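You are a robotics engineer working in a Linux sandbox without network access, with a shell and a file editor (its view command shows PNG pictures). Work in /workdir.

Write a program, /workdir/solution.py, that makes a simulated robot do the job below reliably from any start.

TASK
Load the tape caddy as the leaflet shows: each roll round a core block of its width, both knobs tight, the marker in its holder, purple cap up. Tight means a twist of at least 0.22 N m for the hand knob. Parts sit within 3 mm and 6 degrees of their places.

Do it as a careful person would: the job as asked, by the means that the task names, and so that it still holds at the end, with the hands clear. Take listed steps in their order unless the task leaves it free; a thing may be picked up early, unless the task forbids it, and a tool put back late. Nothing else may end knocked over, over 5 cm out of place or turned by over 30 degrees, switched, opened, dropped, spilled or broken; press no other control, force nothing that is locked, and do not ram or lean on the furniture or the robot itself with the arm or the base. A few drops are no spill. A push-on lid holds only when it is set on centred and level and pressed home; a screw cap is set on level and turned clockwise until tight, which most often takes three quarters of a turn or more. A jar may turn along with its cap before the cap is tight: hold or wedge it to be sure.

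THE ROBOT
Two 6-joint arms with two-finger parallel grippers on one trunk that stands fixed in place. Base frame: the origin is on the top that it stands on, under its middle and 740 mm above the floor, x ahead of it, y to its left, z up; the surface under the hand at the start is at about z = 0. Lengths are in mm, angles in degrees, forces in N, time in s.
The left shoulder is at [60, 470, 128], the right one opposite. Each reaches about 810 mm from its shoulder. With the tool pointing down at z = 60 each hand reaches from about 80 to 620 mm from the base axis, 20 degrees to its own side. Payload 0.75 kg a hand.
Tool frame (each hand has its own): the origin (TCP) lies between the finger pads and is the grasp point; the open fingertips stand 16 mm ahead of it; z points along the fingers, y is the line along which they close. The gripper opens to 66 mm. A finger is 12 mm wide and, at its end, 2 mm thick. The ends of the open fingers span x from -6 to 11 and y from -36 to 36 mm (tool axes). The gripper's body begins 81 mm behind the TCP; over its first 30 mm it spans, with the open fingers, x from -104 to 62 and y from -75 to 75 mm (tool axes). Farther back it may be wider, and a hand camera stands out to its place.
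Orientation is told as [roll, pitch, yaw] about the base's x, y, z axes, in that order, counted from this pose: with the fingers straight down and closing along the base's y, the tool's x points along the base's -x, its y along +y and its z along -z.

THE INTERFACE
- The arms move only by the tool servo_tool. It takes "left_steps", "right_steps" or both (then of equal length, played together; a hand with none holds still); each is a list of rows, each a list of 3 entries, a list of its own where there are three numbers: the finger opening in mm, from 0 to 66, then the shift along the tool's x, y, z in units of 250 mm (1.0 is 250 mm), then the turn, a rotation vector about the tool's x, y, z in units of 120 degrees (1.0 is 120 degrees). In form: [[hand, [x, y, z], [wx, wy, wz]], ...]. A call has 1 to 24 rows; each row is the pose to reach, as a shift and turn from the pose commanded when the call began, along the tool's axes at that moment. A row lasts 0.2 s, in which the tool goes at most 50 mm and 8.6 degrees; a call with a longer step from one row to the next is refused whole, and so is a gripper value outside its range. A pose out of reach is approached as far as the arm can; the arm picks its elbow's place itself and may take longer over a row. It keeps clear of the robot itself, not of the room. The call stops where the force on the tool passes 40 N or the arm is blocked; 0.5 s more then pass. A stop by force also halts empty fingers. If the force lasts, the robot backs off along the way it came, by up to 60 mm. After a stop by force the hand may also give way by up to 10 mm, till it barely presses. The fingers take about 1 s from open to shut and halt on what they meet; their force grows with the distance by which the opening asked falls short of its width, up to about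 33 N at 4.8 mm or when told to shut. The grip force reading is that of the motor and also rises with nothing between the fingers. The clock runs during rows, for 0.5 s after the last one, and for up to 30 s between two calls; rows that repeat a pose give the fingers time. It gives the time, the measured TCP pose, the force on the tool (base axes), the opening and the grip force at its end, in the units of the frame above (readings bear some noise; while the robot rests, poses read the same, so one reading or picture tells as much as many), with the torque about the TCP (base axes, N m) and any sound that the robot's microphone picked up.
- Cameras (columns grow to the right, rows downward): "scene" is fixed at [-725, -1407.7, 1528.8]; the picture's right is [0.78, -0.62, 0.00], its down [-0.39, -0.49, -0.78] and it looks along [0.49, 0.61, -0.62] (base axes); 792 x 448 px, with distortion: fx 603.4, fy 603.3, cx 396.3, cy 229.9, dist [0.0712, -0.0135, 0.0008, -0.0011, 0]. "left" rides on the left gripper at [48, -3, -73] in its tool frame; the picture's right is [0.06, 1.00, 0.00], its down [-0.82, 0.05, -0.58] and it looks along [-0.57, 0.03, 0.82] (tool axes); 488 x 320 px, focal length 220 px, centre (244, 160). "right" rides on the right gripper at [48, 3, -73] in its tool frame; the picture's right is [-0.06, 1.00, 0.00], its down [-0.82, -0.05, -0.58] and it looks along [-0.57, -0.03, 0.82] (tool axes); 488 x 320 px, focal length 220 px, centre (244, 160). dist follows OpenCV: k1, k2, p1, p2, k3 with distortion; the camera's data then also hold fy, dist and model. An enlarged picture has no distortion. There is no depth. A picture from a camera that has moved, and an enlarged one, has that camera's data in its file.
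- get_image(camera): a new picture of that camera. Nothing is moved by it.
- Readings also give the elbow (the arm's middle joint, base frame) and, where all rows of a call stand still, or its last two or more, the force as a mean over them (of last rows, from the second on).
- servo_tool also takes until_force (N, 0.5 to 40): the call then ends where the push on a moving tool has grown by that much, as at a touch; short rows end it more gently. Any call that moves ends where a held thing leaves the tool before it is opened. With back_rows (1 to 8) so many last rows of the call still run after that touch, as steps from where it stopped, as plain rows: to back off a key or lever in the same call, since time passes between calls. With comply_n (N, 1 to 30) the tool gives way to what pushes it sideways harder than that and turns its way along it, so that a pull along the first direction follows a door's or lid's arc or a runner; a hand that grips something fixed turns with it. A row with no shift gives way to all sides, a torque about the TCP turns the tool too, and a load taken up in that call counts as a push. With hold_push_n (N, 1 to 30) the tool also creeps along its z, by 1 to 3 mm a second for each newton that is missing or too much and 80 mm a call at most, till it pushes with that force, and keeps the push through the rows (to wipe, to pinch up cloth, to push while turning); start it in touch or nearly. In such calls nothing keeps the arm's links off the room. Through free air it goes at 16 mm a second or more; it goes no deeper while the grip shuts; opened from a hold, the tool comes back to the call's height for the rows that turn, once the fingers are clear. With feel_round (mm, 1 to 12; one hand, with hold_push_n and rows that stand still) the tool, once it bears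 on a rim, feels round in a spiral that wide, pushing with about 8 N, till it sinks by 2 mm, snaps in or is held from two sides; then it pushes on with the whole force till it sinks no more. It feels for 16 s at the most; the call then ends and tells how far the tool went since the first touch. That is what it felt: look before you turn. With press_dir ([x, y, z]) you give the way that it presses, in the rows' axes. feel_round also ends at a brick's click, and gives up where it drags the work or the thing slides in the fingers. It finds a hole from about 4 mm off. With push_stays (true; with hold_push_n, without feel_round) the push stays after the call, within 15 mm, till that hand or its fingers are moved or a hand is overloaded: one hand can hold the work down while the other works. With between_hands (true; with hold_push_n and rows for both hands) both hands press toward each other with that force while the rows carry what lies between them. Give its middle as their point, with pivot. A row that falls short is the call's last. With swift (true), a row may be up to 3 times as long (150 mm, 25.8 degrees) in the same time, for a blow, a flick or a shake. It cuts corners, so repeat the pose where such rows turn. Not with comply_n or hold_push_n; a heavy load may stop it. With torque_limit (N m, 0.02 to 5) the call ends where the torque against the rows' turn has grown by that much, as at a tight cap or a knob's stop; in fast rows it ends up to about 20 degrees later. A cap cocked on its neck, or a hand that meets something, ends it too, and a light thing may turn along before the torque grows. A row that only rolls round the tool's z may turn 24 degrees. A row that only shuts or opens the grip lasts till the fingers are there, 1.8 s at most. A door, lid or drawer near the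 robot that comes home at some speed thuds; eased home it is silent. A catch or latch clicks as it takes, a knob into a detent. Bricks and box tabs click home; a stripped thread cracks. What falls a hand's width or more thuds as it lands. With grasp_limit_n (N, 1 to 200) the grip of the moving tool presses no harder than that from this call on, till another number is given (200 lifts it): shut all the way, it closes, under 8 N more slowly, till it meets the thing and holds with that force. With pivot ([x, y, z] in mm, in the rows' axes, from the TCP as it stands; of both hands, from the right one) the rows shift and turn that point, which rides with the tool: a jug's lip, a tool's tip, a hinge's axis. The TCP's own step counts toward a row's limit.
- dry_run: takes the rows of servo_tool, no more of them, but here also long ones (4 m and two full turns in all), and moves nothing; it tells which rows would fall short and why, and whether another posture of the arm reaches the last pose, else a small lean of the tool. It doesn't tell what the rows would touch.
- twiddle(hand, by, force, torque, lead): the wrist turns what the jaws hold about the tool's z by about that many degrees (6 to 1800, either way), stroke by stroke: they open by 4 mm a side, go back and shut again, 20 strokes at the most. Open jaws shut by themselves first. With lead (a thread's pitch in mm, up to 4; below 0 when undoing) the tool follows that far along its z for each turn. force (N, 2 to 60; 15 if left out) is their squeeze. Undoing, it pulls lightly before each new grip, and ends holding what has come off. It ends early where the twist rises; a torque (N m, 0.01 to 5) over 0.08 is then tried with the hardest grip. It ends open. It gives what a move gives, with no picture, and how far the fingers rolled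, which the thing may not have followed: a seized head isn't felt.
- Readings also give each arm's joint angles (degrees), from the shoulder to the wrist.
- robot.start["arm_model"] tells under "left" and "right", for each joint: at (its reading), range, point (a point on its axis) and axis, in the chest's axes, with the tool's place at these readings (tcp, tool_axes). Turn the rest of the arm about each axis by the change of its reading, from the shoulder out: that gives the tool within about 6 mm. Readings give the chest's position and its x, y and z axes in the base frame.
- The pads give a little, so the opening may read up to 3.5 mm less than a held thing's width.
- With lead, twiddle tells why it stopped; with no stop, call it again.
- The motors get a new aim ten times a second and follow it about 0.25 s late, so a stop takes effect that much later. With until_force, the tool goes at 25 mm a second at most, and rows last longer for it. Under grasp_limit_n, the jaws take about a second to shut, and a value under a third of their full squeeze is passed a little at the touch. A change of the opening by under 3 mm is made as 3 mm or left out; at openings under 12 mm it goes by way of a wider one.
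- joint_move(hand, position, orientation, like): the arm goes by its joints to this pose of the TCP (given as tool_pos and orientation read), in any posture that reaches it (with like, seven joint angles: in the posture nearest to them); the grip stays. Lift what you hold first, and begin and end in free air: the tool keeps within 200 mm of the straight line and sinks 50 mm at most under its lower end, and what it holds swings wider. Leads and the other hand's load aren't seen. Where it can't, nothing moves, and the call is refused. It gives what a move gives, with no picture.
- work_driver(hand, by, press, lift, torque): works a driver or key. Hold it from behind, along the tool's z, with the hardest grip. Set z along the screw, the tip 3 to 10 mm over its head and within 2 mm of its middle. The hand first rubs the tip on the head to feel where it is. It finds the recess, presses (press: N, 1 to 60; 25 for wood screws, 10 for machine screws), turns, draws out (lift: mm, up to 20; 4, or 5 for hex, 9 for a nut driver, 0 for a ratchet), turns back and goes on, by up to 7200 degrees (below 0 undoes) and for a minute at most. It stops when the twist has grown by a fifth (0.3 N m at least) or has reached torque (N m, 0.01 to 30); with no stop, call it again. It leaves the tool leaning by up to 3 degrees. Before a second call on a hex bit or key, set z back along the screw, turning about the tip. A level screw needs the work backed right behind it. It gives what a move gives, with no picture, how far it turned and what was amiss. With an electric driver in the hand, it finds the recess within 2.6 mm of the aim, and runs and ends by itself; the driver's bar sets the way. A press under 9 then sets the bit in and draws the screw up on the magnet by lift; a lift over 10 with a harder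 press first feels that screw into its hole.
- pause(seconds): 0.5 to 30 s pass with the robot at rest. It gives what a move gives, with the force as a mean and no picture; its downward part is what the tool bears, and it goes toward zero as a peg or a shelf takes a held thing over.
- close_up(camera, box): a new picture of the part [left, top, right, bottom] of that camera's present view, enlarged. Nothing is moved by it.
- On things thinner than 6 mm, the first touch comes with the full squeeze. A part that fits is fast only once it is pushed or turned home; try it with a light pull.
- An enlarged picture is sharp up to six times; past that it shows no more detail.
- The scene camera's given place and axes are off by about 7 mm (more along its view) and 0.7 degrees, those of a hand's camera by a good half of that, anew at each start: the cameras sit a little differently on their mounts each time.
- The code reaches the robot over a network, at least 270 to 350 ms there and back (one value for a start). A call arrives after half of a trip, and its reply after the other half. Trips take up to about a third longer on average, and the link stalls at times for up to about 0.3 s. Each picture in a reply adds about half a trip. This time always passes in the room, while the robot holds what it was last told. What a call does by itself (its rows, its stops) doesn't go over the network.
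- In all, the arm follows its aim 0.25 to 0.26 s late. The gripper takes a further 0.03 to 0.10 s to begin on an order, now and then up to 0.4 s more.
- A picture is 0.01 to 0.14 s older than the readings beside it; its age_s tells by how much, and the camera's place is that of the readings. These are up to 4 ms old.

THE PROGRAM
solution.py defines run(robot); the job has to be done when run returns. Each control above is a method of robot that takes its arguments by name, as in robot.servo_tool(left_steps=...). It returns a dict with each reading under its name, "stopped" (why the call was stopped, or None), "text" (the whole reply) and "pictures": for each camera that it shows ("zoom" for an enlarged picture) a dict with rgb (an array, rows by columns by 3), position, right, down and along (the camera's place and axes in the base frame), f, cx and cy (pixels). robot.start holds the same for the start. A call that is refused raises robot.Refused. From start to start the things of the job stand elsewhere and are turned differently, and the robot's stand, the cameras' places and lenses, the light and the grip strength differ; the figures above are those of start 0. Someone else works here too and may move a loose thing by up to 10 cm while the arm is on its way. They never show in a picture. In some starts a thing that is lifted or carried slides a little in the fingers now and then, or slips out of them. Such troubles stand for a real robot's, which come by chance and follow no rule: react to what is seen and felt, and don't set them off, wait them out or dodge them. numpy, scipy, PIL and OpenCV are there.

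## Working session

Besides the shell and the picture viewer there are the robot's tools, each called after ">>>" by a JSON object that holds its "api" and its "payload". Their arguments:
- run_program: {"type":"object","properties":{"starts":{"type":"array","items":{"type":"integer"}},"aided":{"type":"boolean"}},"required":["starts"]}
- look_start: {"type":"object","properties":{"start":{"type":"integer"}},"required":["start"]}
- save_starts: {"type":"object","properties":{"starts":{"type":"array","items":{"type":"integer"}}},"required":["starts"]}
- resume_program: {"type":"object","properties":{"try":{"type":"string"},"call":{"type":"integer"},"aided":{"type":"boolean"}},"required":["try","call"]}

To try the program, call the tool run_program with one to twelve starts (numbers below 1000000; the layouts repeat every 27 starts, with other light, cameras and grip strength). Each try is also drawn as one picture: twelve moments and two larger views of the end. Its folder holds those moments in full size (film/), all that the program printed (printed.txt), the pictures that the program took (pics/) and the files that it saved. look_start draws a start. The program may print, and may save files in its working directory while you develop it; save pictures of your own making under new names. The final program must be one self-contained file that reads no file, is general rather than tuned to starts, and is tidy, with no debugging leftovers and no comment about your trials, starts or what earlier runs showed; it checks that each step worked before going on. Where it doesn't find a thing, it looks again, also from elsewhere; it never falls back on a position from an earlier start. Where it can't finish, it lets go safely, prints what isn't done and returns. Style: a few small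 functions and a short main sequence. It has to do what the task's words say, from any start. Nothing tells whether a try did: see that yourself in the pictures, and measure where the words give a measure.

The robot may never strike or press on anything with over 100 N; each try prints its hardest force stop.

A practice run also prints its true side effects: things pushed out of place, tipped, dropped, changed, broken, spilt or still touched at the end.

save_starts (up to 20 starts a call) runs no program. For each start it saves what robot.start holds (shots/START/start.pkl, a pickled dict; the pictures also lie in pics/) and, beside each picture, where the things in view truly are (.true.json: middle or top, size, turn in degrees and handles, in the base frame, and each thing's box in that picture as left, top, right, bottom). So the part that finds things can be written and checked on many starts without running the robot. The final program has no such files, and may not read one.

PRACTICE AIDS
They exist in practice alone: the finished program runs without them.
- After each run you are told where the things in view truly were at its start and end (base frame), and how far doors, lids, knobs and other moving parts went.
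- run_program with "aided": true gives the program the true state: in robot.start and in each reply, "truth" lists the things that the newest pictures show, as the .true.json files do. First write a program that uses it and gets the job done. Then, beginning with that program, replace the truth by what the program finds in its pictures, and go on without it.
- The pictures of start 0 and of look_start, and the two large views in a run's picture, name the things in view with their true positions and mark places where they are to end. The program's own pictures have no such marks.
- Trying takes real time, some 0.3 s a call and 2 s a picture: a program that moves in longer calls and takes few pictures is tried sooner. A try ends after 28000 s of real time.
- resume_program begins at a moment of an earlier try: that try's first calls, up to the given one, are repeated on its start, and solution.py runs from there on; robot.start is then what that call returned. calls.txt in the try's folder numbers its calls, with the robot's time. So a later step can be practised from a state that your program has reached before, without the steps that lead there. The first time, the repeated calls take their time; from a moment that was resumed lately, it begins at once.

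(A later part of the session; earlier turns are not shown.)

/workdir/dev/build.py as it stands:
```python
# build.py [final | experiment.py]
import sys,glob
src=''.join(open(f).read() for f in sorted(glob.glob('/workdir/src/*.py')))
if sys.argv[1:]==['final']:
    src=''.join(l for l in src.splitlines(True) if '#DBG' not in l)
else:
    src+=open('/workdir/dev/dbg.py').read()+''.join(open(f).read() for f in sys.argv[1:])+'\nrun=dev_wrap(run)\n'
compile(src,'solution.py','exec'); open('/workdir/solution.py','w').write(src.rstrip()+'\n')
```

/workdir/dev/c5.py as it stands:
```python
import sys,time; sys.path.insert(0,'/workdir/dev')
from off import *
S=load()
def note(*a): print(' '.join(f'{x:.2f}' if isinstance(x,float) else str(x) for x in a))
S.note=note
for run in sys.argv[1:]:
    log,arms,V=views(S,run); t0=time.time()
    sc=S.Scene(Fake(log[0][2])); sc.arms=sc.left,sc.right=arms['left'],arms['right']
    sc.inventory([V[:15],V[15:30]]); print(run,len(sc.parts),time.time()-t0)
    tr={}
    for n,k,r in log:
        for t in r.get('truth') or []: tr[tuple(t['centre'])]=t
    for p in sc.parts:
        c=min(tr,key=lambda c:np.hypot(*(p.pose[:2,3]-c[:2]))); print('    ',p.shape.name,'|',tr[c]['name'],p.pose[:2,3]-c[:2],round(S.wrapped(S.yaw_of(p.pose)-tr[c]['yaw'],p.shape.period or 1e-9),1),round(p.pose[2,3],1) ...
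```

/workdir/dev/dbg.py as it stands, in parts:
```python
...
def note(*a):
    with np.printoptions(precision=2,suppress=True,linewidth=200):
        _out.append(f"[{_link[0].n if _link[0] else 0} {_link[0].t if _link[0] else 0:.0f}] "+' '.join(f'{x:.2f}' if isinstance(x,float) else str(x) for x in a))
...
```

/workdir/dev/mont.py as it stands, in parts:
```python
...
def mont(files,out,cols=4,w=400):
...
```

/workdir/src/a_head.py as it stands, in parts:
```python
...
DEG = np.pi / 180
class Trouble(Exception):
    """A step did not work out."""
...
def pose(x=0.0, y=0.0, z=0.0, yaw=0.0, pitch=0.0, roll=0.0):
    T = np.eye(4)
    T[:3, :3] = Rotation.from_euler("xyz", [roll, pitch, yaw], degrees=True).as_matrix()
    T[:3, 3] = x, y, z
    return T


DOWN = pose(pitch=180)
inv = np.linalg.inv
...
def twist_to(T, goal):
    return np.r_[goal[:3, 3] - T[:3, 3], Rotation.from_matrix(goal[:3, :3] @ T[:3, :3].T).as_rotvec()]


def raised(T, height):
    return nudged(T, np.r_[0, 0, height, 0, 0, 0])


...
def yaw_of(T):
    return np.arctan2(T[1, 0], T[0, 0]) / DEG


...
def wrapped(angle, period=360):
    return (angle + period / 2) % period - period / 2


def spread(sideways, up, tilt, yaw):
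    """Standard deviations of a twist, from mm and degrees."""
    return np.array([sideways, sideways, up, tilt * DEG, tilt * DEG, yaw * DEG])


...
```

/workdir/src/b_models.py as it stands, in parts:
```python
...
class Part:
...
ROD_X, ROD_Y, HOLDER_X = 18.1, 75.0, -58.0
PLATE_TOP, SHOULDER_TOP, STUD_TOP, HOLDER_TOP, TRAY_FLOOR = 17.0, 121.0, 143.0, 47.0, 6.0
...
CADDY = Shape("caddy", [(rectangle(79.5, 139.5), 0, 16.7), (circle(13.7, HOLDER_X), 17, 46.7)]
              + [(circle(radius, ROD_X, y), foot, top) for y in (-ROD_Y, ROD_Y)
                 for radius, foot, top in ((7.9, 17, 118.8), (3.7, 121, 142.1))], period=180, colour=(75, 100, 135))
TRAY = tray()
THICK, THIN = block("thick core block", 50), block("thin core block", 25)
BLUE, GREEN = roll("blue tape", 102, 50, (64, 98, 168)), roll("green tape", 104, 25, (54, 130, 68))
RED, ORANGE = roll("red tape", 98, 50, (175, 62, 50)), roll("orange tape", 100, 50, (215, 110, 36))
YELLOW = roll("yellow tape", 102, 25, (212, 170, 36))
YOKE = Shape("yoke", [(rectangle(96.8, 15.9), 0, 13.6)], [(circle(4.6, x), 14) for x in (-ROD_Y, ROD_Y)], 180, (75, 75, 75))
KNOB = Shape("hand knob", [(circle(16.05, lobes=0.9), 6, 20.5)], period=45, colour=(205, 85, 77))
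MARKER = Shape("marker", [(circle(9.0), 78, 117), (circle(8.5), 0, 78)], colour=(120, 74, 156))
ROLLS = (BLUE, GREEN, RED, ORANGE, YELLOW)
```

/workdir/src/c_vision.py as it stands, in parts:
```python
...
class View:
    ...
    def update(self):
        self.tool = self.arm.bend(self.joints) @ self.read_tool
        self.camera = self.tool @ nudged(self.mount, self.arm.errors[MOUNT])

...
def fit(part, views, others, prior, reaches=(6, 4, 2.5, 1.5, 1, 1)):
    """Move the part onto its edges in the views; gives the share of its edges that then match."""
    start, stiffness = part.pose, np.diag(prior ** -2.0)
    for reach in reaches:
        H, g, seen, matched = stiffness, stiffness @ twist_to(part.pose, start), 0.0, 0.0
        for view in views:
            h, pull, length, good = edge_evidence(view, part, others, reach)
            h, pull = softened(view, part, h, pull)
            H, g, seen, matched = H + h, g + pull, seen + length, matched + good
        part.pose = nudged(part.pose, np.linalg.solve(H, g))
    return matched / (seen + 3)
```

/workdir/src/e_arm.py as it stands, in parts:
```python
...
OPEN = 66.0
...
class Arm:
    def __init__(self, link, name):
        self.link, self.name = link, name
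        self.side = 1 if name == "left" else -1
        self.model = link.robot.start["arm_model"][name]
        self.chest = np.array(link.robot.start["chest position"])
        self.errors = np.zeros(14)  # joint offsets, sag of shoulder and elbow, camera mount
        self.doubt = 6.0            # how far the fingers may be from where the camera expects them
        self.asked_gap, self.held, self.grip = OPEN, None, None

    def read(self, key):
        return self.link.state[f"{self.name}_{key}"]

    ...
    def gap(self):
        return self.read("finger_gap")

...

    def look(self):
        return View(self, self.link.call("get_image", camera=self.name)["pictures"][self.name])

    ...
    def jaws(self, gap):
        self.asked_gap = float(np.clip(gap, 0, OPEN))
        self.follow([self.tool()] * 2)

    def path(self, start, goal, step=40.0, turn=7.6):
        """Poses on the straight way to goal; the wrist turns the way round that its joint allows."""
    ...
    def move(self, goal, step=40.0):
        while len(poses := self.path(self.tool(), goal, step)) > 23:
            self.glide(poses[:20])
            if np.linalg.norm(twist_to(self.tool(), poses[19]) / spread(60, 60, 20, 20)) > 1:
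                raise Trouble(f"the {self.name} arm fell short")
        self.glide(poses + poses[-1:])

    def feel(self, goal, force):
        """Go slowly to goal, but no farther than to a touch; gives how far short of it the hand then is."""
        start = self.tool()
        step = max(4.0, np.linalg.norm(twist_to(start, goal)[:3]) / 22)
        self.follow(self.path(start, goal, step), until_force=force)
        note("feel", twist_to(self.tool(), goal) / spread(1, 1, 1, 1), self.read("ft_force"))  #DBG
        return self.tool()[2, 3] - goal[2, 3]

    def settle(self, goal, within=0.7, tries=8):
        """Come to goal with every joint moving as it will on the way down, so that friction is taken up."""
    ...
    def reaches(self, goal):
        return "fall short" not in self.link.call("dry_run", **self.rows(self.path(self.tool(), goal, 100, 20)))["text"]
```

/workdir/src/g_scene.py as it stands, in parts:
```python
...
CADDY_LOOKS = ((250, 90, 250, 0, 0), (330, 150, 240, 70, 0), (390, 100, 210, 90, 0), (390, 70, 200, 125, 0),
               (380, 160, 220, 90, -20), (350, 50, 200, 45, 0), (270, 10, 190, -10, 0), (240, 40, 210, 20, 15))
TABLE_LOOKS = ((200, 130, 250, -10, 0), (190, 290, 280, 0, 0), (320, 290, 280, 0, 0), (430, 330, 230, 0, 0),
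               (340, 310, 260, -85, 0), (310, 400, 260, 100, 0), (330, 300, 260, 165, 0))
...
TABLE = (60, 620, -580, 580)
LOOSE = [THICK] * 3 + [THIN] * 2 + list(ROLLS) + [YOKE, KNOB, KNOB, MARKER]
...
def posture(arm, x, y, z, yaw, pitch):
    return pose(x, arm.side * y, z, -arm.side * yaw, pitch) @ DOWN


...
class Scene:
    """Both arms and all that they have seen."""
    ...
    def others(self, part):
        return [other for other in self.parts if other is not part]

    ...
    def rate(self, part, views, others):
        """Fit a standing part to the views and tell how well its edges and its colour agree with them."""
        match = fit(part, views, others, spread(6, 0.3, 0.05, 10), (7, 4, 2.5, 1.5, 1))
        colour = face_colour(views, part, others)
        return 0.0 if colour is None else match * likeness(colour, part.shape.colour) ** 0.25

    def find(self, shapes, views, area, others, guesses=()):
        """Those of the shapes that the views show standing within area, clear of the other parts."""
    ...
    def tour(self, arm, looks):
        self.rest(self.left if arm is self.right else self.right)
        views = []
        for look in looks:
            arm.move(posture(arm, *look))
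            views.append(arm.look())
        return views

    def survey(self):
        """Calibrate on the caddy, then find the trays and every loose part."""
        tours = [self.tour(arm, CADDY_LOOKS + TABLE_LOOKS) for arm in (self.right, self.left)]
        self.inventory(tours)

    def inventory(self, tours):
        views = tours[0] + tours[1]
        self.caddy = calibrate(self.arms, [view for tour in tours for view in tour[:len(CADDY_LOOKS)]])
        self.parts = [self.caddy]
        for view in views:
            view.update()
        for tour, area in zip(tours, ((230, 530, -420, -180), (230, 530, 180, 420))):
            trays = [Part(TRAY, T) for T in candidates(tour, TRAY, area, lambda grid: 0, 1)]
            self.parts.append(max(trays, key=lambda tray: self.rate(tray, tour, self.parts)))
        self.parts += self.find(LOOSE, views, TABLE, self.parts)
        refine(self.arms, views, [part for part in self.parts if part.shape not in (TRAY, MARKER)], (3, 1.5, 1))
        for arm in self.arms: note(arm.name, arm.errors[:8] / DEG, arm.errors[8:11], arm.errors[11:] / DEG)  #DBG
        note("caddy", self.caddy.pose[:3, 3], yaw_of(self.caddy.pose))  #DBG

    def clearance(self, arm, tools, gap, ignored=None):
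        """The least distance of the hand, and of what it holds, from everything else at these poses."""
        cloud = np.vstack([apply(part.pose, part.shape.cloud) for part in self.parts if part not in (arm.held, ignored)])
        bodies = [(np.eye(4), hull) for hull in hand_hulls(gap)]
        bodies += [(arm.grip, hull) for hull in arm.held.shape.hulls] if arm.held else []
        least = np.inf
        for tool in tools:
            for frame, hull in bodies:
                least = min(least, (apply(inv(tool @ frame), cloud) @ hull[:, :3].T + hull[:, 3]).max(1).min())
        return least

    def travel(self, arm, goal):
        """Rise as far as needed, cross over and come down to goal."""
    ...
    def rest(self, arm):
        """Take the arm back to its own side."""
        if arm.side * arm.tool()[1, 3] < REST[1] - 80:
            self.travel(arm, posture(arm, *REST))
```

```bash
cd /workdir && python3 - <<'EOF'
s=open('src/c_vision.py').read()
s=s.replace('''    start, stiffness = part.pose, np.diag(prior ** -2.0)
''','''    start, stiffness = part.pose, np.diag(prior ** -2.0)
    if not part.shape.period:
        stiffness[5, 5] = 1e8
''')
open('src/c_vision.py','w').write(s)
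s=open('src/g_scene.py').read()
s=s.replace('(3, 1.5, 1))','(3, 2, 1.5, 1))')
s=s.replace('''    def clearance(''','''    def confirm(self, arm, part):
        """Look at a standing part again and tell whether it is still there; if not, search for it."""
        probe = Part(part.shape, part.pose)
        rating = self.rate(probe, [arm.look()], self.others(part))
        note("confirm", part.shape.name, rating, twist_to(part.pose, probe.pose) / spread(1, 1, 1, 1))  #DBG
        if rating > 0.5:
            part.pose = probe.pose
        else:
            self.search(arm, part)
        return rating > 0.5

    def search(self, arm, part):
        """Look for a part round its last place, then all over the table."""
        x, y = part.pose[:2, 3]
        views = []
        for turn in (0, 50, -50):
            bearing = arm.bearing(part.pose) + turn
            self.travel(arm, pose(x, y, 220, bearing) @ pose(-70) @ DOWN)
            views.append(arm.look())
        found = self.find([part.shape], views, (x - 130, x + 130, y - 130, y + 130), self.others(part))
        if not found:
            views += self.tour(self.right, CADDY_LOOKS[:3] + TABLE_LOOKS) + self.tour(self.left, CADDY_LOOKS[:3] + TABLE_LOOKS)
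            found = self.find([part.shape], views, TABLE, self.others(part))
        if not found:
            raise Trouble(f"the {part.shape.name} was not found")
        part.pose = found[0].pose

    def clearance(''')
s=s.replace("            arm.move(posture(arm, *look))\n","            self.travel(arm, posture(arm, *look)) if not views else arm.move(posture(arm, *look))\n")
open('src/g_scene.py','w').write(s)
s=open('src/e_arm.py').read()
s=s.replace('''    def look(self):''','''    def bearing(self, T):
        """The direction from the shoulder to T."""
        way = T[:3, 3] - self.chest - self.model["point"][0]
        return np.arctan2(way[1], way[0]) / DEG

    def look(self):''')
open('src/e_arm.py','w').write(s)
EOF
cat > src/h_handle.py <<'EOF'


# ---------------------------------------------------------------- handling

# How each kind of part is held: width between the fingers, depth of the fingertips, lean of the hand.
GRASPS = {THICK: (34, 20, 20), THIN: (34, 17, 20), YOKE: (32, 10, 20), KNOB: (32, 14, 0), MARKER: (18, 24, 20),
          **{shape: (shape.radius - 38, 17, 20 if shape is GREEN else 0) for shape in ROLLS}}
SPOTS = ((205, 0), (195, 50), (195, -50), (175, 0), (190, 100), (190, -100))


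def holds(shape, arm, lean):
    """Poses of the tool in a part's frame; a roll is taken by its wall."""
    width, bite, _ = GRASPS[shape]
    aside = -arm.side * (shape.radius - width / 2) if shape in ROLLS else 0
    yaws = np.arange(22.5 if shape is KNOB else 0, 360, shape.period or 15)
    return [pose(yaw=yaw) @ pose(0, aside, shape.top - bite / 2, pitch=-lean) @ DOWN @ pose(z=bite / 2 - 16) for yaw in yaws]


def best_hold(scene, arm, part, leans, gap):
    """The hold in reach that has most room and turns the wrist least, or None."""
    def cost(hold):
        tool = part.pose @ hold
        room = scene.clearance(arm, [tool, tool @ pose(z=-30)], gap, part)
        return np.inf if room < 1 else abs(wrapped(yaw_of(tool @ DOWN) - arm.bearing(tool))) - 25 * min(room, 8)

    for lean in leans:
        for hold in sorted(holds(part.shape, arm, lean), key=cost)[:8]:
            if cost(hold) < np.inf and arm.reaches(part.pose @ hold) and arm.reaches(part.pose @ hold @ pose(z=-50)):
                return hold
    return None


def regard(scene, arm):
    """Measure how the part lies in the hand."""
    view, part = arm.look(), arm.held
    match = fit(part, [view], scene.parts, spread(4, 4, 4, 4))
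    note("regard", part.shape.name, match, twist_to(arm.grip, inv(view.tool) @ part.pose) / spread(1, 1, 1, 1), arm.gap())  #DBG
    arm.grip = inv(view.tool) @ part.pose


def pick(scene, arm, part, leans):
    """Take the part up; False if this arm has no hold on it."""
    width = GRASPS[part.shape][0]
    scene.rest(scene.left if arm is scene.right else scene.right)
    for _ in range(4):
        hold = best_hold(scene, arm, part, leans, width + 20)
        if hold is None:
            return False
        note("pick", arm.name, part.shape.name, (part.pose @ hold)[:3, 3], yaw_of(part.pose @ hold @ DOWN))  #DBG
        scene.travel(arm, part.pose @ hold @ pose(z=-85))
        if not scene.confirm(arm, part):
            continue
        arm.asked_gap = width + 20
        arm.move(part.pose @ hold @ pose(z=-36), step=20)
        if not scene.confirm(arm, part):
            continue
        arm.feel(part.pose @ hold, 12)
        arm.jaws(0)
        note("gap", arm.gap(), arm.read("grip_force"))  #DBG
        arm.held, arm.grip = part, inv(arm.tool()) @ part.pose
        arm.move(raised(arm.tool(), 45), step=15)
        regard(scene, arm)
        return True
    raise Trouble(f"the {part.shape.name} could not be taken up")


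def tool_for(arm, place, heading):
    """The tool's pose that brings the held part to place, with the hand turned about to heading."""
    turn, period = wrapped(heading - yaw_of(place @ inv(arm.grip) @ DOWN)), arm.held.shape.period
    return place @ pose(yaw=turn - wrapped(turn, period) if period else turn) @ inv(arm.grip)


def release(arm, by=12):
    arm.held = None
    arm.jaws(arm.gap() + by)
    arm.move(raised(arm.tool(), 30), step=10)


def set_down(scene, arm):
    """Put the held part on a free spot of the table that both arms reach."""
    part, heading = arm.held, -90 * arm.side
    tools = [tool_for(arm, pose(x, y, 0, 90), heading) for x, y in SPOTS]
    goal = max(tools, key=lambda tool: min(scene.clearance(arm, [tool], OPEN), 25))
    scene.travel(arm, raised(goal, 45))
    arm.move(raised(goal, 15), step=15)
    arm.feel(raised(goal, -3), 8)
    part.pose = pose(*part.pose[:2, 3], 0, yaw_of(part.pose))
    release(arm, 16)


def fetch(scene, arm, part):
    """Get the part into this arm's hand, by way of the table if the arm can't take it as it stands."""
    for _ in range(3):
        if arm.side * part.pose[1, 3] > -110 and pick(scene, arm, part, [GRASPS[part.shape][2]]):
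            return
        giver = scene.left if part.pose[1, 3] > 0 else scene.right
        if not pick(scene, giver, part, [0, 20, -20]):
            break
        set_down(scene, giver)
    raise Trouble(f"the {part.shape.name} is out of reach")


def stack(scene, arm, part, height):
    """Lower the held block or roll onto this arm's rod."""
    place = scene.caddy.pose @ pose(ROD_X, arm.side * ROD_Y, height, 90)
    heading = yaw_of(scene.caddy.pose) - 90 * arm.side
    entry = part.shape.top + 7 if part.shape in ROLLS else STUD_TOP + 6 - height
    scene.travel(arm, raised(tool_for(arm, place, heading), STUD_TOP + 20 - height))
    regard(scene, arm)
    goal = tool_for(arm, place, heading)
    arm.move(raised(goal, entry + 15), step=25)
    snap(scene, "before settle")  #DBG
    arm.settle(raised(goal, entry))
    snap(scene, "settled")  #DBG
    short = arm.feel(raised(goal, -3), 12)
    snap(scene, "lowered")  #DBG
    if short > 7:
        arm.look()  #DBG
        raise Trouble("stuck")
    release(arm, 11)
    arm.move(raised(arm.tool(), max(STUD_TOP + 40 - arm.tool()[2, 3], 20)), step=25)
    view = arm.look()
    match = fit(part, [view], scene.parts, spread(2, 5, 2, 5))
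    note("placed", part.shape.name, match, twist_to(goal @ arm.grip, part.pose) / spread(1, 1, 1, 1))  #DBG
EOF
cat > src/i_job.py <<'EOF'


# ---------------------------------------------------------------- the job

STACKS = (("left", THICK, 0), ("right", THIN, 0), ("left", BLUE, 0), ("right", GREEN, 0),
          ("left", THICK, 50), ("right", THICK, 25), ("left", RED, 50), ("right", ORANGE, 25),
          ("right", THIN, 75), ("right", YELLOW, 75))


def choose(scene, arm, shape):
    """A loose part of this shape; the right arm keeps the one that it reaches best."""
    parts = [part for part in scene.parts if part.shape is shape and part.pose[2, 3] < 10]
    return min(parts, key=lambda part: arm.side * part.pose[0, 3])


def load(scene, first=0):
    for k, (name, shape, height) in list(enumerate(STACKS))[first:]:
        scene.step = k  #DBG
        snap(scene, f"step {k}")  #DBG
        arm = getattr(scene, name)
        part = choose(scene, arm, shape)
        fetch(scene, arm, part)
        stack(scene, arm, part, PLATE_TOP + height)


def run(robot):
    scene = Scene(robot)
    scene.survey()
    load(scene)
EOF
cat >> dev/dbg.py <<'EOF'
SHAPES={s.name:s for s in LOOSE+[CADDY,TRAY]}
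def snap(scene,label):
    L=_link[0]; P=scene.parts
    L.snaps[L.n]=dict(label=label,parts=[(p.shape.name,p.pose.copy()) for p in P],extra={k:v for k,v in vars(scene).items() if isinstance(v,(int,float,str))},
        arms=[dict(errors=a.errors.copy(),asked_gap=a.asked_gap,grip=a.grip,held=P.index(a.held) if a.held else None,model=a.model,chest=a.chest) for a in scene.arms])
    note('SNAP',label)
def restore(robot,run,n):
    s=pickle.load(open(f'/workdir/runs/{run}/snaps.pkl','rb'))[n]
    robot.start=dict(robot.start); robot.start['arm_model']={h:a['model'] for h,a in zip(('left','right'),s['arms'])}; robot.start.setdefault('chest position',s['arms'][0]['chest'])
    robot.log[0][2]['arm_model']=robot.start['arm_model']; robot.n=n; robot.first=n
    scene=Scene(robot); scene.parts=[Part(SHAPES[k],T) for k,T in s['parts']]; scene.caddy=scene.parts[0]; vars(scene).update(s['extra'])
    for a,d in zip(scene.arms,s['arms']):
        a.errors,a.asked_gap,a.grip,a.doubt=d['errors'],d['asked_gap'],d['grip'],2.0; a.held=None if d['held'] is None else scene.parts[d['held']]
    return scene
EOF
python3 dev/build.py && echo built
```

```text
built
```

>>> {"api": "run_program", "payload": {"starts": [0,2], "aided": true}}

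```text
start 0: the program ran to its end; ended at 242 s after 133 calls; force stops 0; side effects: caddy base is still touched; caddy block is still touched; picture: runs/009_start0/film.png
truly, at the start (base frame, mm): caddy base middle [378.0, 0.0, 72.0], turned -90.0 degrees; thick core block middle [382.0, -480.0, 25.0], turned 97.0 degrees; blue court tape middle [263.0, 240.0, 31.0], turned -90.0 degrees; thin core block middle [446.0, -235.0, 19.0], turned -90.0 degrees; green court tape middle [320.0, 360.0, 19.0], turned -90.0 degrees; thick core block middle [310.0, -235.0, 31.0], turned -90.0 degrees; red court tape middle [453.0, 360.0, 31.0], turned -90.0 degrees; thick core block middle [514.0, -235.0, 31.0], turned -90.0 degrees; orange court tape middle [493.0, 240.0, 31.0], turned -90.0 degrees; thin core block middle [378.0, -235.0, 19.0], turned -90.0 degrees; yellow court tape middle [378.0, 240.0, 19.0], turned -90.0 degrees; carrying yoke middle [366.0, -318.0, 13.0], turned -4.0 degrees; chalk marker middle [508.0, -380.0, 65.0], turned -90.0 degrees; hand knob middle [155.0, -257.0, 11.0], turned 79.0 degrees; parts tray middle [378.0, -300.0, 13.0], turned -90.0 degrees; parts tray middle [378.0, 300.0, 8.0], turned -90.0 degrees
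truly, at the end (base frame, mm): caddy base middle [378.0, 0.0, 72.0], turned -90.0 degrees; thick core block middle [382.0, -480.0, 25.0], turned 97.0 degrees; blue court tape middle [263.0, 240.0, 31.0], turned -90.0 degrees; thin core block middle [396.0, -75.0, 42.0], turned -90.0 degrees; green court tape middle [320.0, 360.0, 19.0], turned -90.0 degrees; thick core block middle [396.0, 74.0, 43.0], turned -91.0 degrees; red court tape middle [453.0, 360.0, 31.0], turned -90.0 degrees; thick core block middle [514.0, -235.0, 31.0], turned -90.0 degrees; orange court tape middle [493.0, 240.0, 31.0], turned -90.0 degrees; thin core block middle [378.0, -235.0, 19.0], turned -90.0 degrees; yellow court tape middle [378.0, 240.0, 19.0], turned -90.0 degrees; carrying yoke middle [366.0, -318.0, 13.0], turned -4.0 degrees; chalk marker middle [508.0, -380.0, 65.0], turned -90.0 degrees; hand knob middle [155.0, -257.0, 11.0], turned 79.0 degrees; parts tray middle [378.0, -300.0, 13.0], turned -90.0 degrees; parts tray middle [378.0, 300.0, 8.0], turned -90.0 degrees
Traceback (most recent call last):
  File "solution.py", line 925, in run
    try: fn(rb)
         ~~^^^^
  File "solution.py", line 904, in run
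    load(scene)
    ~~~~^^^^^^^
  File "solution.py", line 898, in load
    stack(scene, arm, part, PLATE_TOP + height)
    ~~~~~^^^^^^^^^^^^^^^^^^^^^^^^^^^^^^^^^^^^^^
  File "solution.py", line 870, in stack
    raise Trouble("stuck")
<run_path>.Trouble: stuck

start 2: the program ran to its end; ended at 240 s after 129 calls; force stops 0; side effects: caddy block is still touched; picture: runs/009_start2/film.png
truly, at the start (base frame, mm): caddy base middle [390.0, -11.0, 72.0], turned -90.0 degrees; thick core block middle [141.0, -246.0, 25.0], turned 66.0 degrees; blue court tape middle [256.0, 245.0, 31.0], turned -93.0 degrees; thin core block middle [446.0, -235.0, 19.0], turned -90.0 degrees; green court tape middle [319.0, 361.0, 19.0], turned -93.0 degrees; thick core block middle [310.0, -235.0, 31.0], turned -90.0 degrees; red court tape middle [452.0, 354.0, 31.0], turned -93.0 degrees; thick core block middle [514.0, -235.0, 31.0], turned -90.0 degrees; orange court tape middle [486.0, 232.0, 31.0], turned -93.0 degrees; thin core block middle [378.0, -235.0, 19.0], turned -90.0 degrees; yellow court tape middle [371.0, 239.0, 19.0], turned -93.0 degrees; carrying yoke middle [311.0, -327.0, 13.0], turned 177.0 degrees; chalk marker middle [508.0, -380.0, 65.0], turned -90.0 degrees; hand knob middle [213.0, -446.0, 11.0], turned -47.0 degrees; hand knob middle [155.0, -375.0, 11.0], turned -100.0 degrees; parts tray middle [378.0, -300.0, 13.0], turned -90.0 degrees
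truly, at the end (base frame, mm): caddy base middle [390.0, -11.0, 72.0], turned -90.0 degrees; thick core block middle [407.0, 64.0, 43.0], turned 90.0 degrees; blue court tape middle [256.0, 245.0, 31.0], turned -93.0 degrees; thin core block middle [407.0, -86.0, 41.0], turned -90.0 degrees; green court tape middle [319.0, 361.0, 19.0], turned -93.0 degrees; thick core block middle [310.0, -235.0, 31.0], turned -90.0 degrees; red court tape middle [452.0, 354.0, 31.0], turned -93.0 degrees; thick core block middle [514.0, -235.0, 31.0], turned -90.0 degrees; orange court tape middle [486.0, 232.0, 31.0], turned -93.0 degrees; thin core block middle [378.0, -235.0, 19.0], turned -90.0 degrees; yellow court tape middle [371.0, 239.0, 19.0], turned -93.0 degrees; carrying yoke middle [311.0, -327.0, 13.0], turned 177.0 degrees; chalk marker middle [508.0, -380.0, 65.0], turned -90.0 degrees; hand knob middle [213.0, -446.0, 11.0], turned -47.0 degrees; hand knob middle [155.0, -375.0, 11.0], turned -100.0 degrees; parts tray middle [378.0, -300.0, 13.0], turned -90.0 degrees
Traceback (most recent call last):
  File "solution.py", line 925, in run
    try: fn(rb)
         ~~^^^^
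  File "solution.py", line 904, in run
    load(scene)
    ~~~~^^^^^^^
  File "solution.py", line 898, in load
    stack(scene, arm, part, PLATE_TOP + height)
    ~~~~~^^^^^^^^^^^^^^^^^^^^^^^^^^^^^^^^^^^^^^
  File "solution.py", line 870, in stack
    raise Trouble("stuck")
<run_path>.Trouble: stuck
```

```bash
cd /workdir && grep -v found runs/009_start0/out.txt | cut -c1-170 | head -70; grep -v found runs/009_start2/out.txt | cut -c1-170 | grep -E 'settle|feel|stopped|regard|placed'
```

```text
[65 95] left [ 0.78  0.21  0.04 -1.46  0.4   1.06 -0.06 -0.01] [0.85 2.64 0.3 ] [-0.49  0.17  0.03]
[65 95] right [-0.34 -0.2   0.07  0.06  1.82 -1.97  0.4  -0.04] [ 0.74 -4.66 -2.68] [ 0.05 -0.   -0.06]
[65 95] caddy [374.3  -2.    0. ] -0.29
[65 95] SNAP step 0
[67 95] pick right thick core block [ 305.04 -236.71   51.39] 89.72
[70 131] confirm thick core block 0.85 [-0.31  0.21 -0.09  0.   -0.   -0.14]
[72 133] confirm thick core block 0.87 [-0.27  0.26 -0.1   0.01 -0.   -0.14]
[73 136] feel [ 0.21  0.18 -0.2   0.08 -0.17  0.26] [0.5, 1.2, 2.5]
[74 138] gap 33.00 33.60
[76 139] regard thick core block 0.93 [-0.24  1.21 -0.37 -0.16 -0.5  -0.75] 33.00
[79 146] stopped right stopped in row 6 (right hand): the force on the tool changed by as much as was asked; the commanded pose now lies on the row's line, as far along a
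[79 146] feel [-0.56  0.45 -5.26  0.29 -0.1  -0.12] [-2.1, -7.0, -0.1]
[85 154] pick left thick core block [205.47   1.38  45.24] -89.88
[88 160] confirm thick core block 0.95 [ 0.17  0.72 -0.29 -0.   -0.    0.95]
[90 162] confirm thick core block 0.95 [ 0.12  0.12 -0.14 -0.01 -0.   -0.09]
[91 165] feel [ 2.19 -3.49  3.84 -0.77 -0.07 -0.09] [-1.5, 5.0, 0.7]
[92 167] gap 33.20 32.70
[94 169] regard thick core block 0.88 [-0.6  -3.    0.35 -0.2  -0.54 -0.21] 33.20
[98 174] regard thick core block 0.88 [ 0.4  -0.21  0.06  0.18  0.24  0.14] 33.20
[99 176] SNAP before settle
[100 178]   settle [-0.96 -0.23 -3.78  0.22  0.75 -0.44]
[101 181]   settle [-0.85  0.25 -2.18  0.01  0.18  0.06]
[102 183]   settle [ 0.96 -0.18 -0.26  0.01  0.   -0.16]
[103 186]   settle [-0.93  0.95 -0.35  0.01 -0.1  -0.13]
[104 188]   settle [ 0.08  0.93  0.25  0.11 -0.    0.04]
[105 190]   settle [-0.22 -0.06  1.24  0.01  0.09  0.11]
[105 190] SNAP settled
[106 197] feel [ 0.39 -1.41 -3.34 -0.18 -0.4   0.5 ] [-2.7, 5.8, 8.9]
[106 197] SNAP lowered
[110 202] placed thick core block 0.90 [-0.23  0.6   0.04 -0.23 -0.03 -0.93]
[110 202] SNAP step 1
[114 207] pick right thin core block [ 440.65 -240.07   29.05] 89.50
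[117 212] confirm thin core block 0.92 [-0.4   0.47 -0.3  -0.    0.    0.26]
[119 214] confirm thin core block 0.85 [-0.16  0.13 -0.25  0.01  0.    0.01]
[120 217] feel [ 0.89  1.13 -0.91  0.26 -0.07 -0.11] [-0.7, 0.6, 3.3]
[121 219] gap 32.80 33.30
[123 221] regard thin core block 0.84 [-0.57  2.23  0.63 -0.31 -0.45  0.16] 32.80
[127 226] regard thin core block 0.90 [ 0.33  0.11 -0.03 -0.31 -0.1  -0.08] 32.80
[128 228] SNAP before settle
[129 230]   settle [-1.09 -0.2  -5.36 -0.41  0.76  0.3 ]
[130 233]   settle [-0.73 -0.18  0.44 -0.05 -0.2   0.04]
[131 235]   settle [-0.14 -0.06 -0.56  0.05 -0.2   0.04]
[131 235] SNAP settled
[132 241] stopped right stopped in row 23 (right hand): the force on the tool changed by as much as was asked; the commanded pose now lies on the row's line, as far along
[132 241] feel [  0.95  -1.19 -14.84  -0.31  -0.13  -0.52] [-1.4, -1.6, 1.0]
[132 241] SNAP lowered
[133 241] Traceback (most recent call last):
  File "solution.py", line 925, in run
    try: fn(rb)
         ~~^^^^
  File "solution.py", line 904, in run
    load(scene)
    ~~~~^^^^^^^
  File "solution.py", line 898, in load
    stack(scene, arm, part, PLATE_TOP + height)
    ~~~~~^^^^^^^^^^^^^^^^^^^^^^^^^^^^^^^^^^^^^^
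  File "solution.py", line 870, in stack
    raise Trouble("stuck")
<run_path>.Trouble: stuck

[73 142] feel [ 0.15 -0.38  0.61  0.17  0.01  0.05] [0.1, 0.4, 3.0]
[76 145] regard thick core block 0.94 [-0.43 -0.42 -0.07  0.08 -0.56 -0.47] 33.00
[79 152] feel [ 0.32 -0.23 -2.71 -0.3   0.18 -0.15] [0.6, 0.5, 8.1]
[91 171] feel [ 1.17 -3.97  3.94 -0.82 -0.42 -0.01] [-0.4, 5.3, 1.6]
[94 175] regard thick core block 0.87 [-1.34 -1.52 -0.18  0.31 -0.55  0.34] 33.30
[98 181] regard thick core block 0.88 [-0.1   0.26  0.01 -0.14 -0.34 -0.06] 33.30
[99 183] SNAP before settle
[100 185]   settle [-3.31 -0.41 -1.47 -0.28  0.73 -0.22]
[101 188]   settle [ 0.13  0.33 -2.22  0.29  0.2  -0.06]
[101 188] SNAP settled
[102 194] feel [ 0.84  0.77 -3.07  0.28 -0.15  0.31] [-1.5, 1.8, 5.5]
[106 199] placed thick core block 0.86 [-0.86 -0.4   0.11 -0.62  0.01 -0.35]
[116 215] feel [-0.18 -0.32 -0.93  0.09 -0.18  0.35] [0.7, 0.6, 2.0]
[119 218] regard thin core block 0.85 [-0.64  0.57  0.39 -0.29 -0.18 -0.17] 33.00
[123 224] regard thin core block 0.87 [-0.28 -0.02  0.06  0.26 -0.25  0.01] 33.00
[124 226] SNAP before settle
[125 228]   settle [-3.17  1.11 -2.48 -0.24  0.08  0.34]
[126 230]   settle [ 1.08 -0.67 -0.5  -0.05  0.26 -0.39]
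[127 233]   settle [-0.54  0.53 -2.19 -0.03  0.08  0.24]
[127 233] SNAP settled
[128 239] stopped right stopped in row 23 (right hand): the force on the tool changed by as much as was asked; the commanded pose now lies on the row's line, as far along
[128 239] feel [  2.16   0.12 -14.19  -0.11  -0.22  -0.56] [-2.3, -2.6, -1.7]
```

```bash
cd /workdir && python3 - <<'EOF'
import pickle,cv2,glob,numpy as np
log=pickle.load(open('runs/009_start0/log.pkl','rb'))
print(log[132][2]['text'][:1200])
fs=sorted(glob.glob('runs/009_start0/pics/*.png'))[-8:]
print(fs, sorted(glob.glob('runs/009_start0/film/*')))
import sys; sys.path.insert(0,'dev'); from mont import mont
mont(fs,'tmp/m.png',4,488)
EOF
```

```text
t: 241.3
left_tool_pos: [283.5, 345.3, 259.8]
left_orientation: [-1.5, -1.3, -45.6]
left_ft_force: [-0.6, 0.1, -1.1]
left_ft_torque: [-0.06, 0.01, -0.02]
left_finger_gap: 44.2
left_grip_force: 0.0
left_joint angles: [27.7, -19.7, 0.0, 104.2, 1.8, 94.8, -17.8]
left_elbow: [19.9, 490.9, 430.9]
right_tool_pos: [394.8, -74.4, 55.2]
right_orientation: [-1.2, -20.7, 88.6]
right_ft_force: [-1.4, -1.6, 1.0]
right_ft_torque: [0.06, -0.06, -0.01]
right_finger_gap: 32.8
right_grip_force: 32.8
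right_joint angles: [44.7, 27.2, 0.0, 87.6, 17.4, 50.5, -53.1]
right_elbow: [194.9, -335.9, 368.1]
right joints allow a turn about the tool's z of: [220.0, -120.0]
chest position: [0.1, 0.1, 127.8]
chest axes: [[1.0, 0.0, 0.0], [0.0, 1.0, 0.0], [0.0, 0.0, 1.0]]
stopped in row 23 (right hand): the force on the tool changed by as much as was asked; the commanded pose now lies on the row's line, as far along as the tool got
['runs/009_start0/pics/115_left.png', 'runs/009_start0/pics/119_left.png', 'runs/009_start0/pics/134_left.png', 'runs/009_start0/pics/142_right.png', 'runs/009_start0/pics/144_right.png', 'runs/009_start0/pics/148_right.png', 'runs/009_start0/pics/153_right.png', 'runs/009_start0/pics/160_right.png'] ['runs/009_start0/film/00_0s.png', 'runs/009_start0/film/01_17s.png', 'runs/009_start0/film/02_28s.png', 'runs/009_start0/film/03_49s.png', 'runs/009_start0/film/04_63s.png', 'runs/009_start0/film/05_81s.png', 'runs/009_start0/film/06_95s.png', 'runs/009_start0/film/07_142s.png', 'runs/009_start0/film/08_160s.png', 'runs/009_start0/film/09_188s.png', 'runs/009_start0/film/10_210s.png', 'runs/009_start0/film/11_242s.png']
```

View /workdir/tmp/m.png

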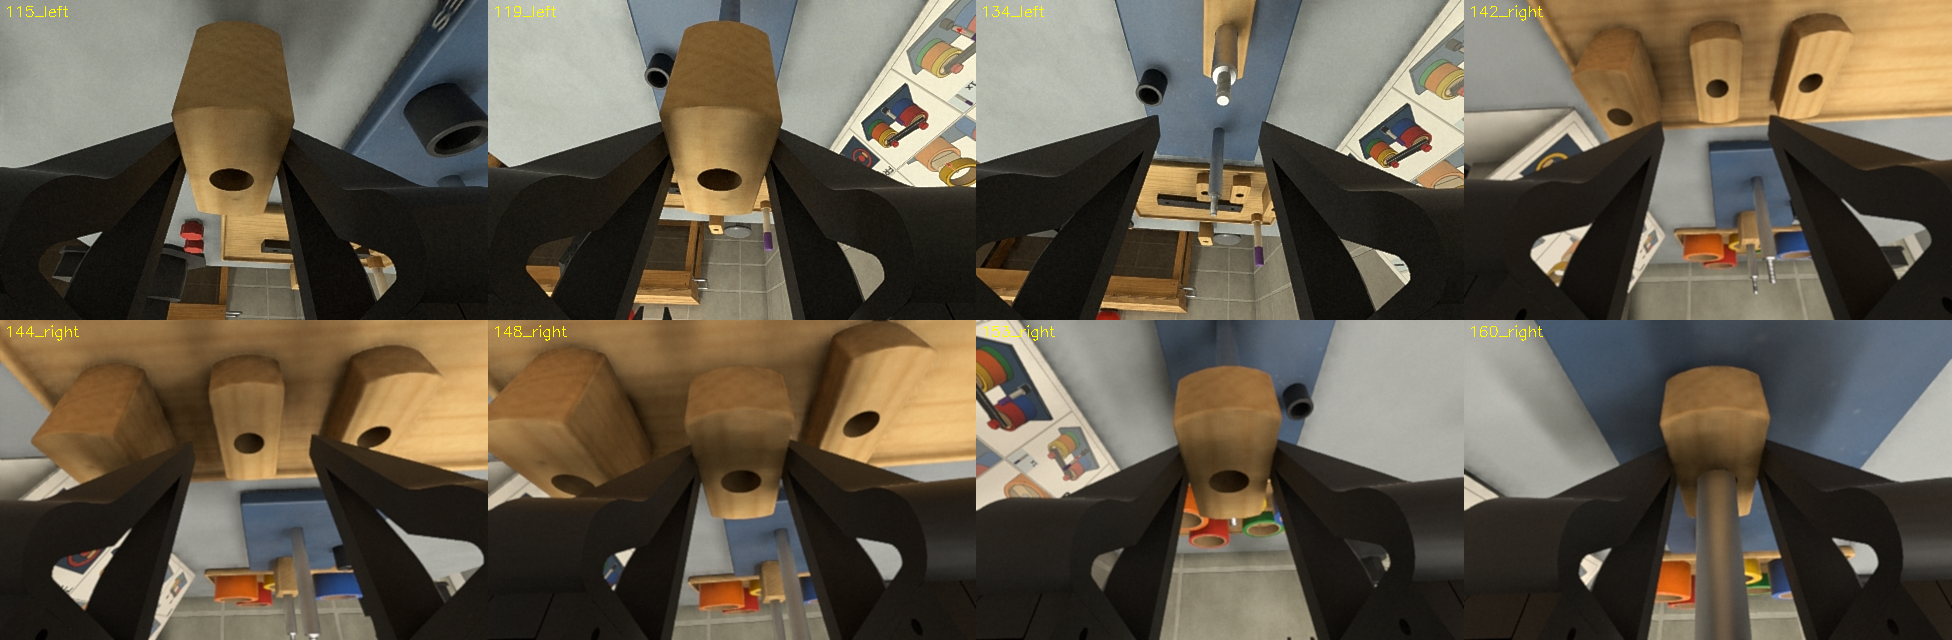

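View /workdir/runs/009_start0/film.png

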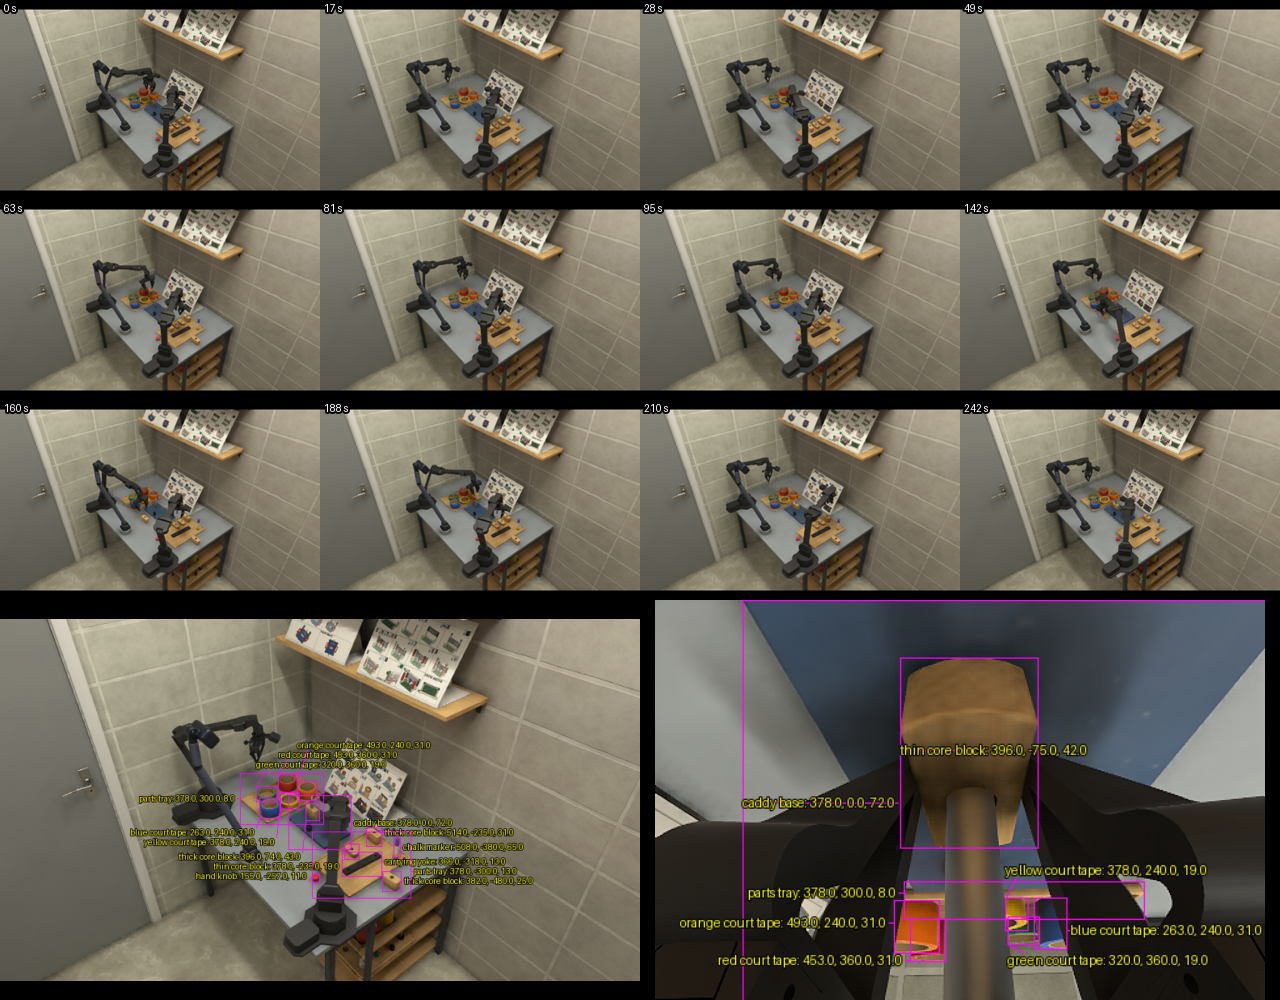

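```bash
cd /workdir && python3 -m cProfile -s tottime dev/c5.py runs/008_start12 | grep -A16 'function calls' | cut -c1-150
```

```text
         15379501 function calls (15288483 primitive calls) in 69.364 seconds

   Ordered by: internal time

   ncalls  tottime  percall  cumtime  percall filename:lineno(function)
   514406   24.100    0.000   24.100    0.000 {method 'reduce' of 'numpy.ufunc' objects}
   184388   10.436    0.000   19.251    0.000 _sol.py:192(behind)
       28    5.981    0.214   41.760    1.491 _sol.py:317(plan_maps)
   429036    2.977    0.000    3.057    0.000 _sol.py:33(apply)
    11218    2.374    0.000   30.588    0.003 _sol.py:224(shows)
       28    2.250    0.080   44.540    1.591 _sol.py:334(candidates)
    11218    2.190    0.000    2.362    0.000 _sol.py:183(finger_hulls)
    22590    1.949    0.000    3.584    0.000 _sol.py:216(project)
    17252    1.349    0.000   10.376    0.001 _linalg.py:2623(norm)
    16000    1.259    0.000    1.259    0.000 {remap}
   225439    1.153    0.000    2.518    0.000 _linalg.py:557(inv)
     4628    0.843    0.000    3.373    0.001 _sol.py:236(nearest_edges)
```

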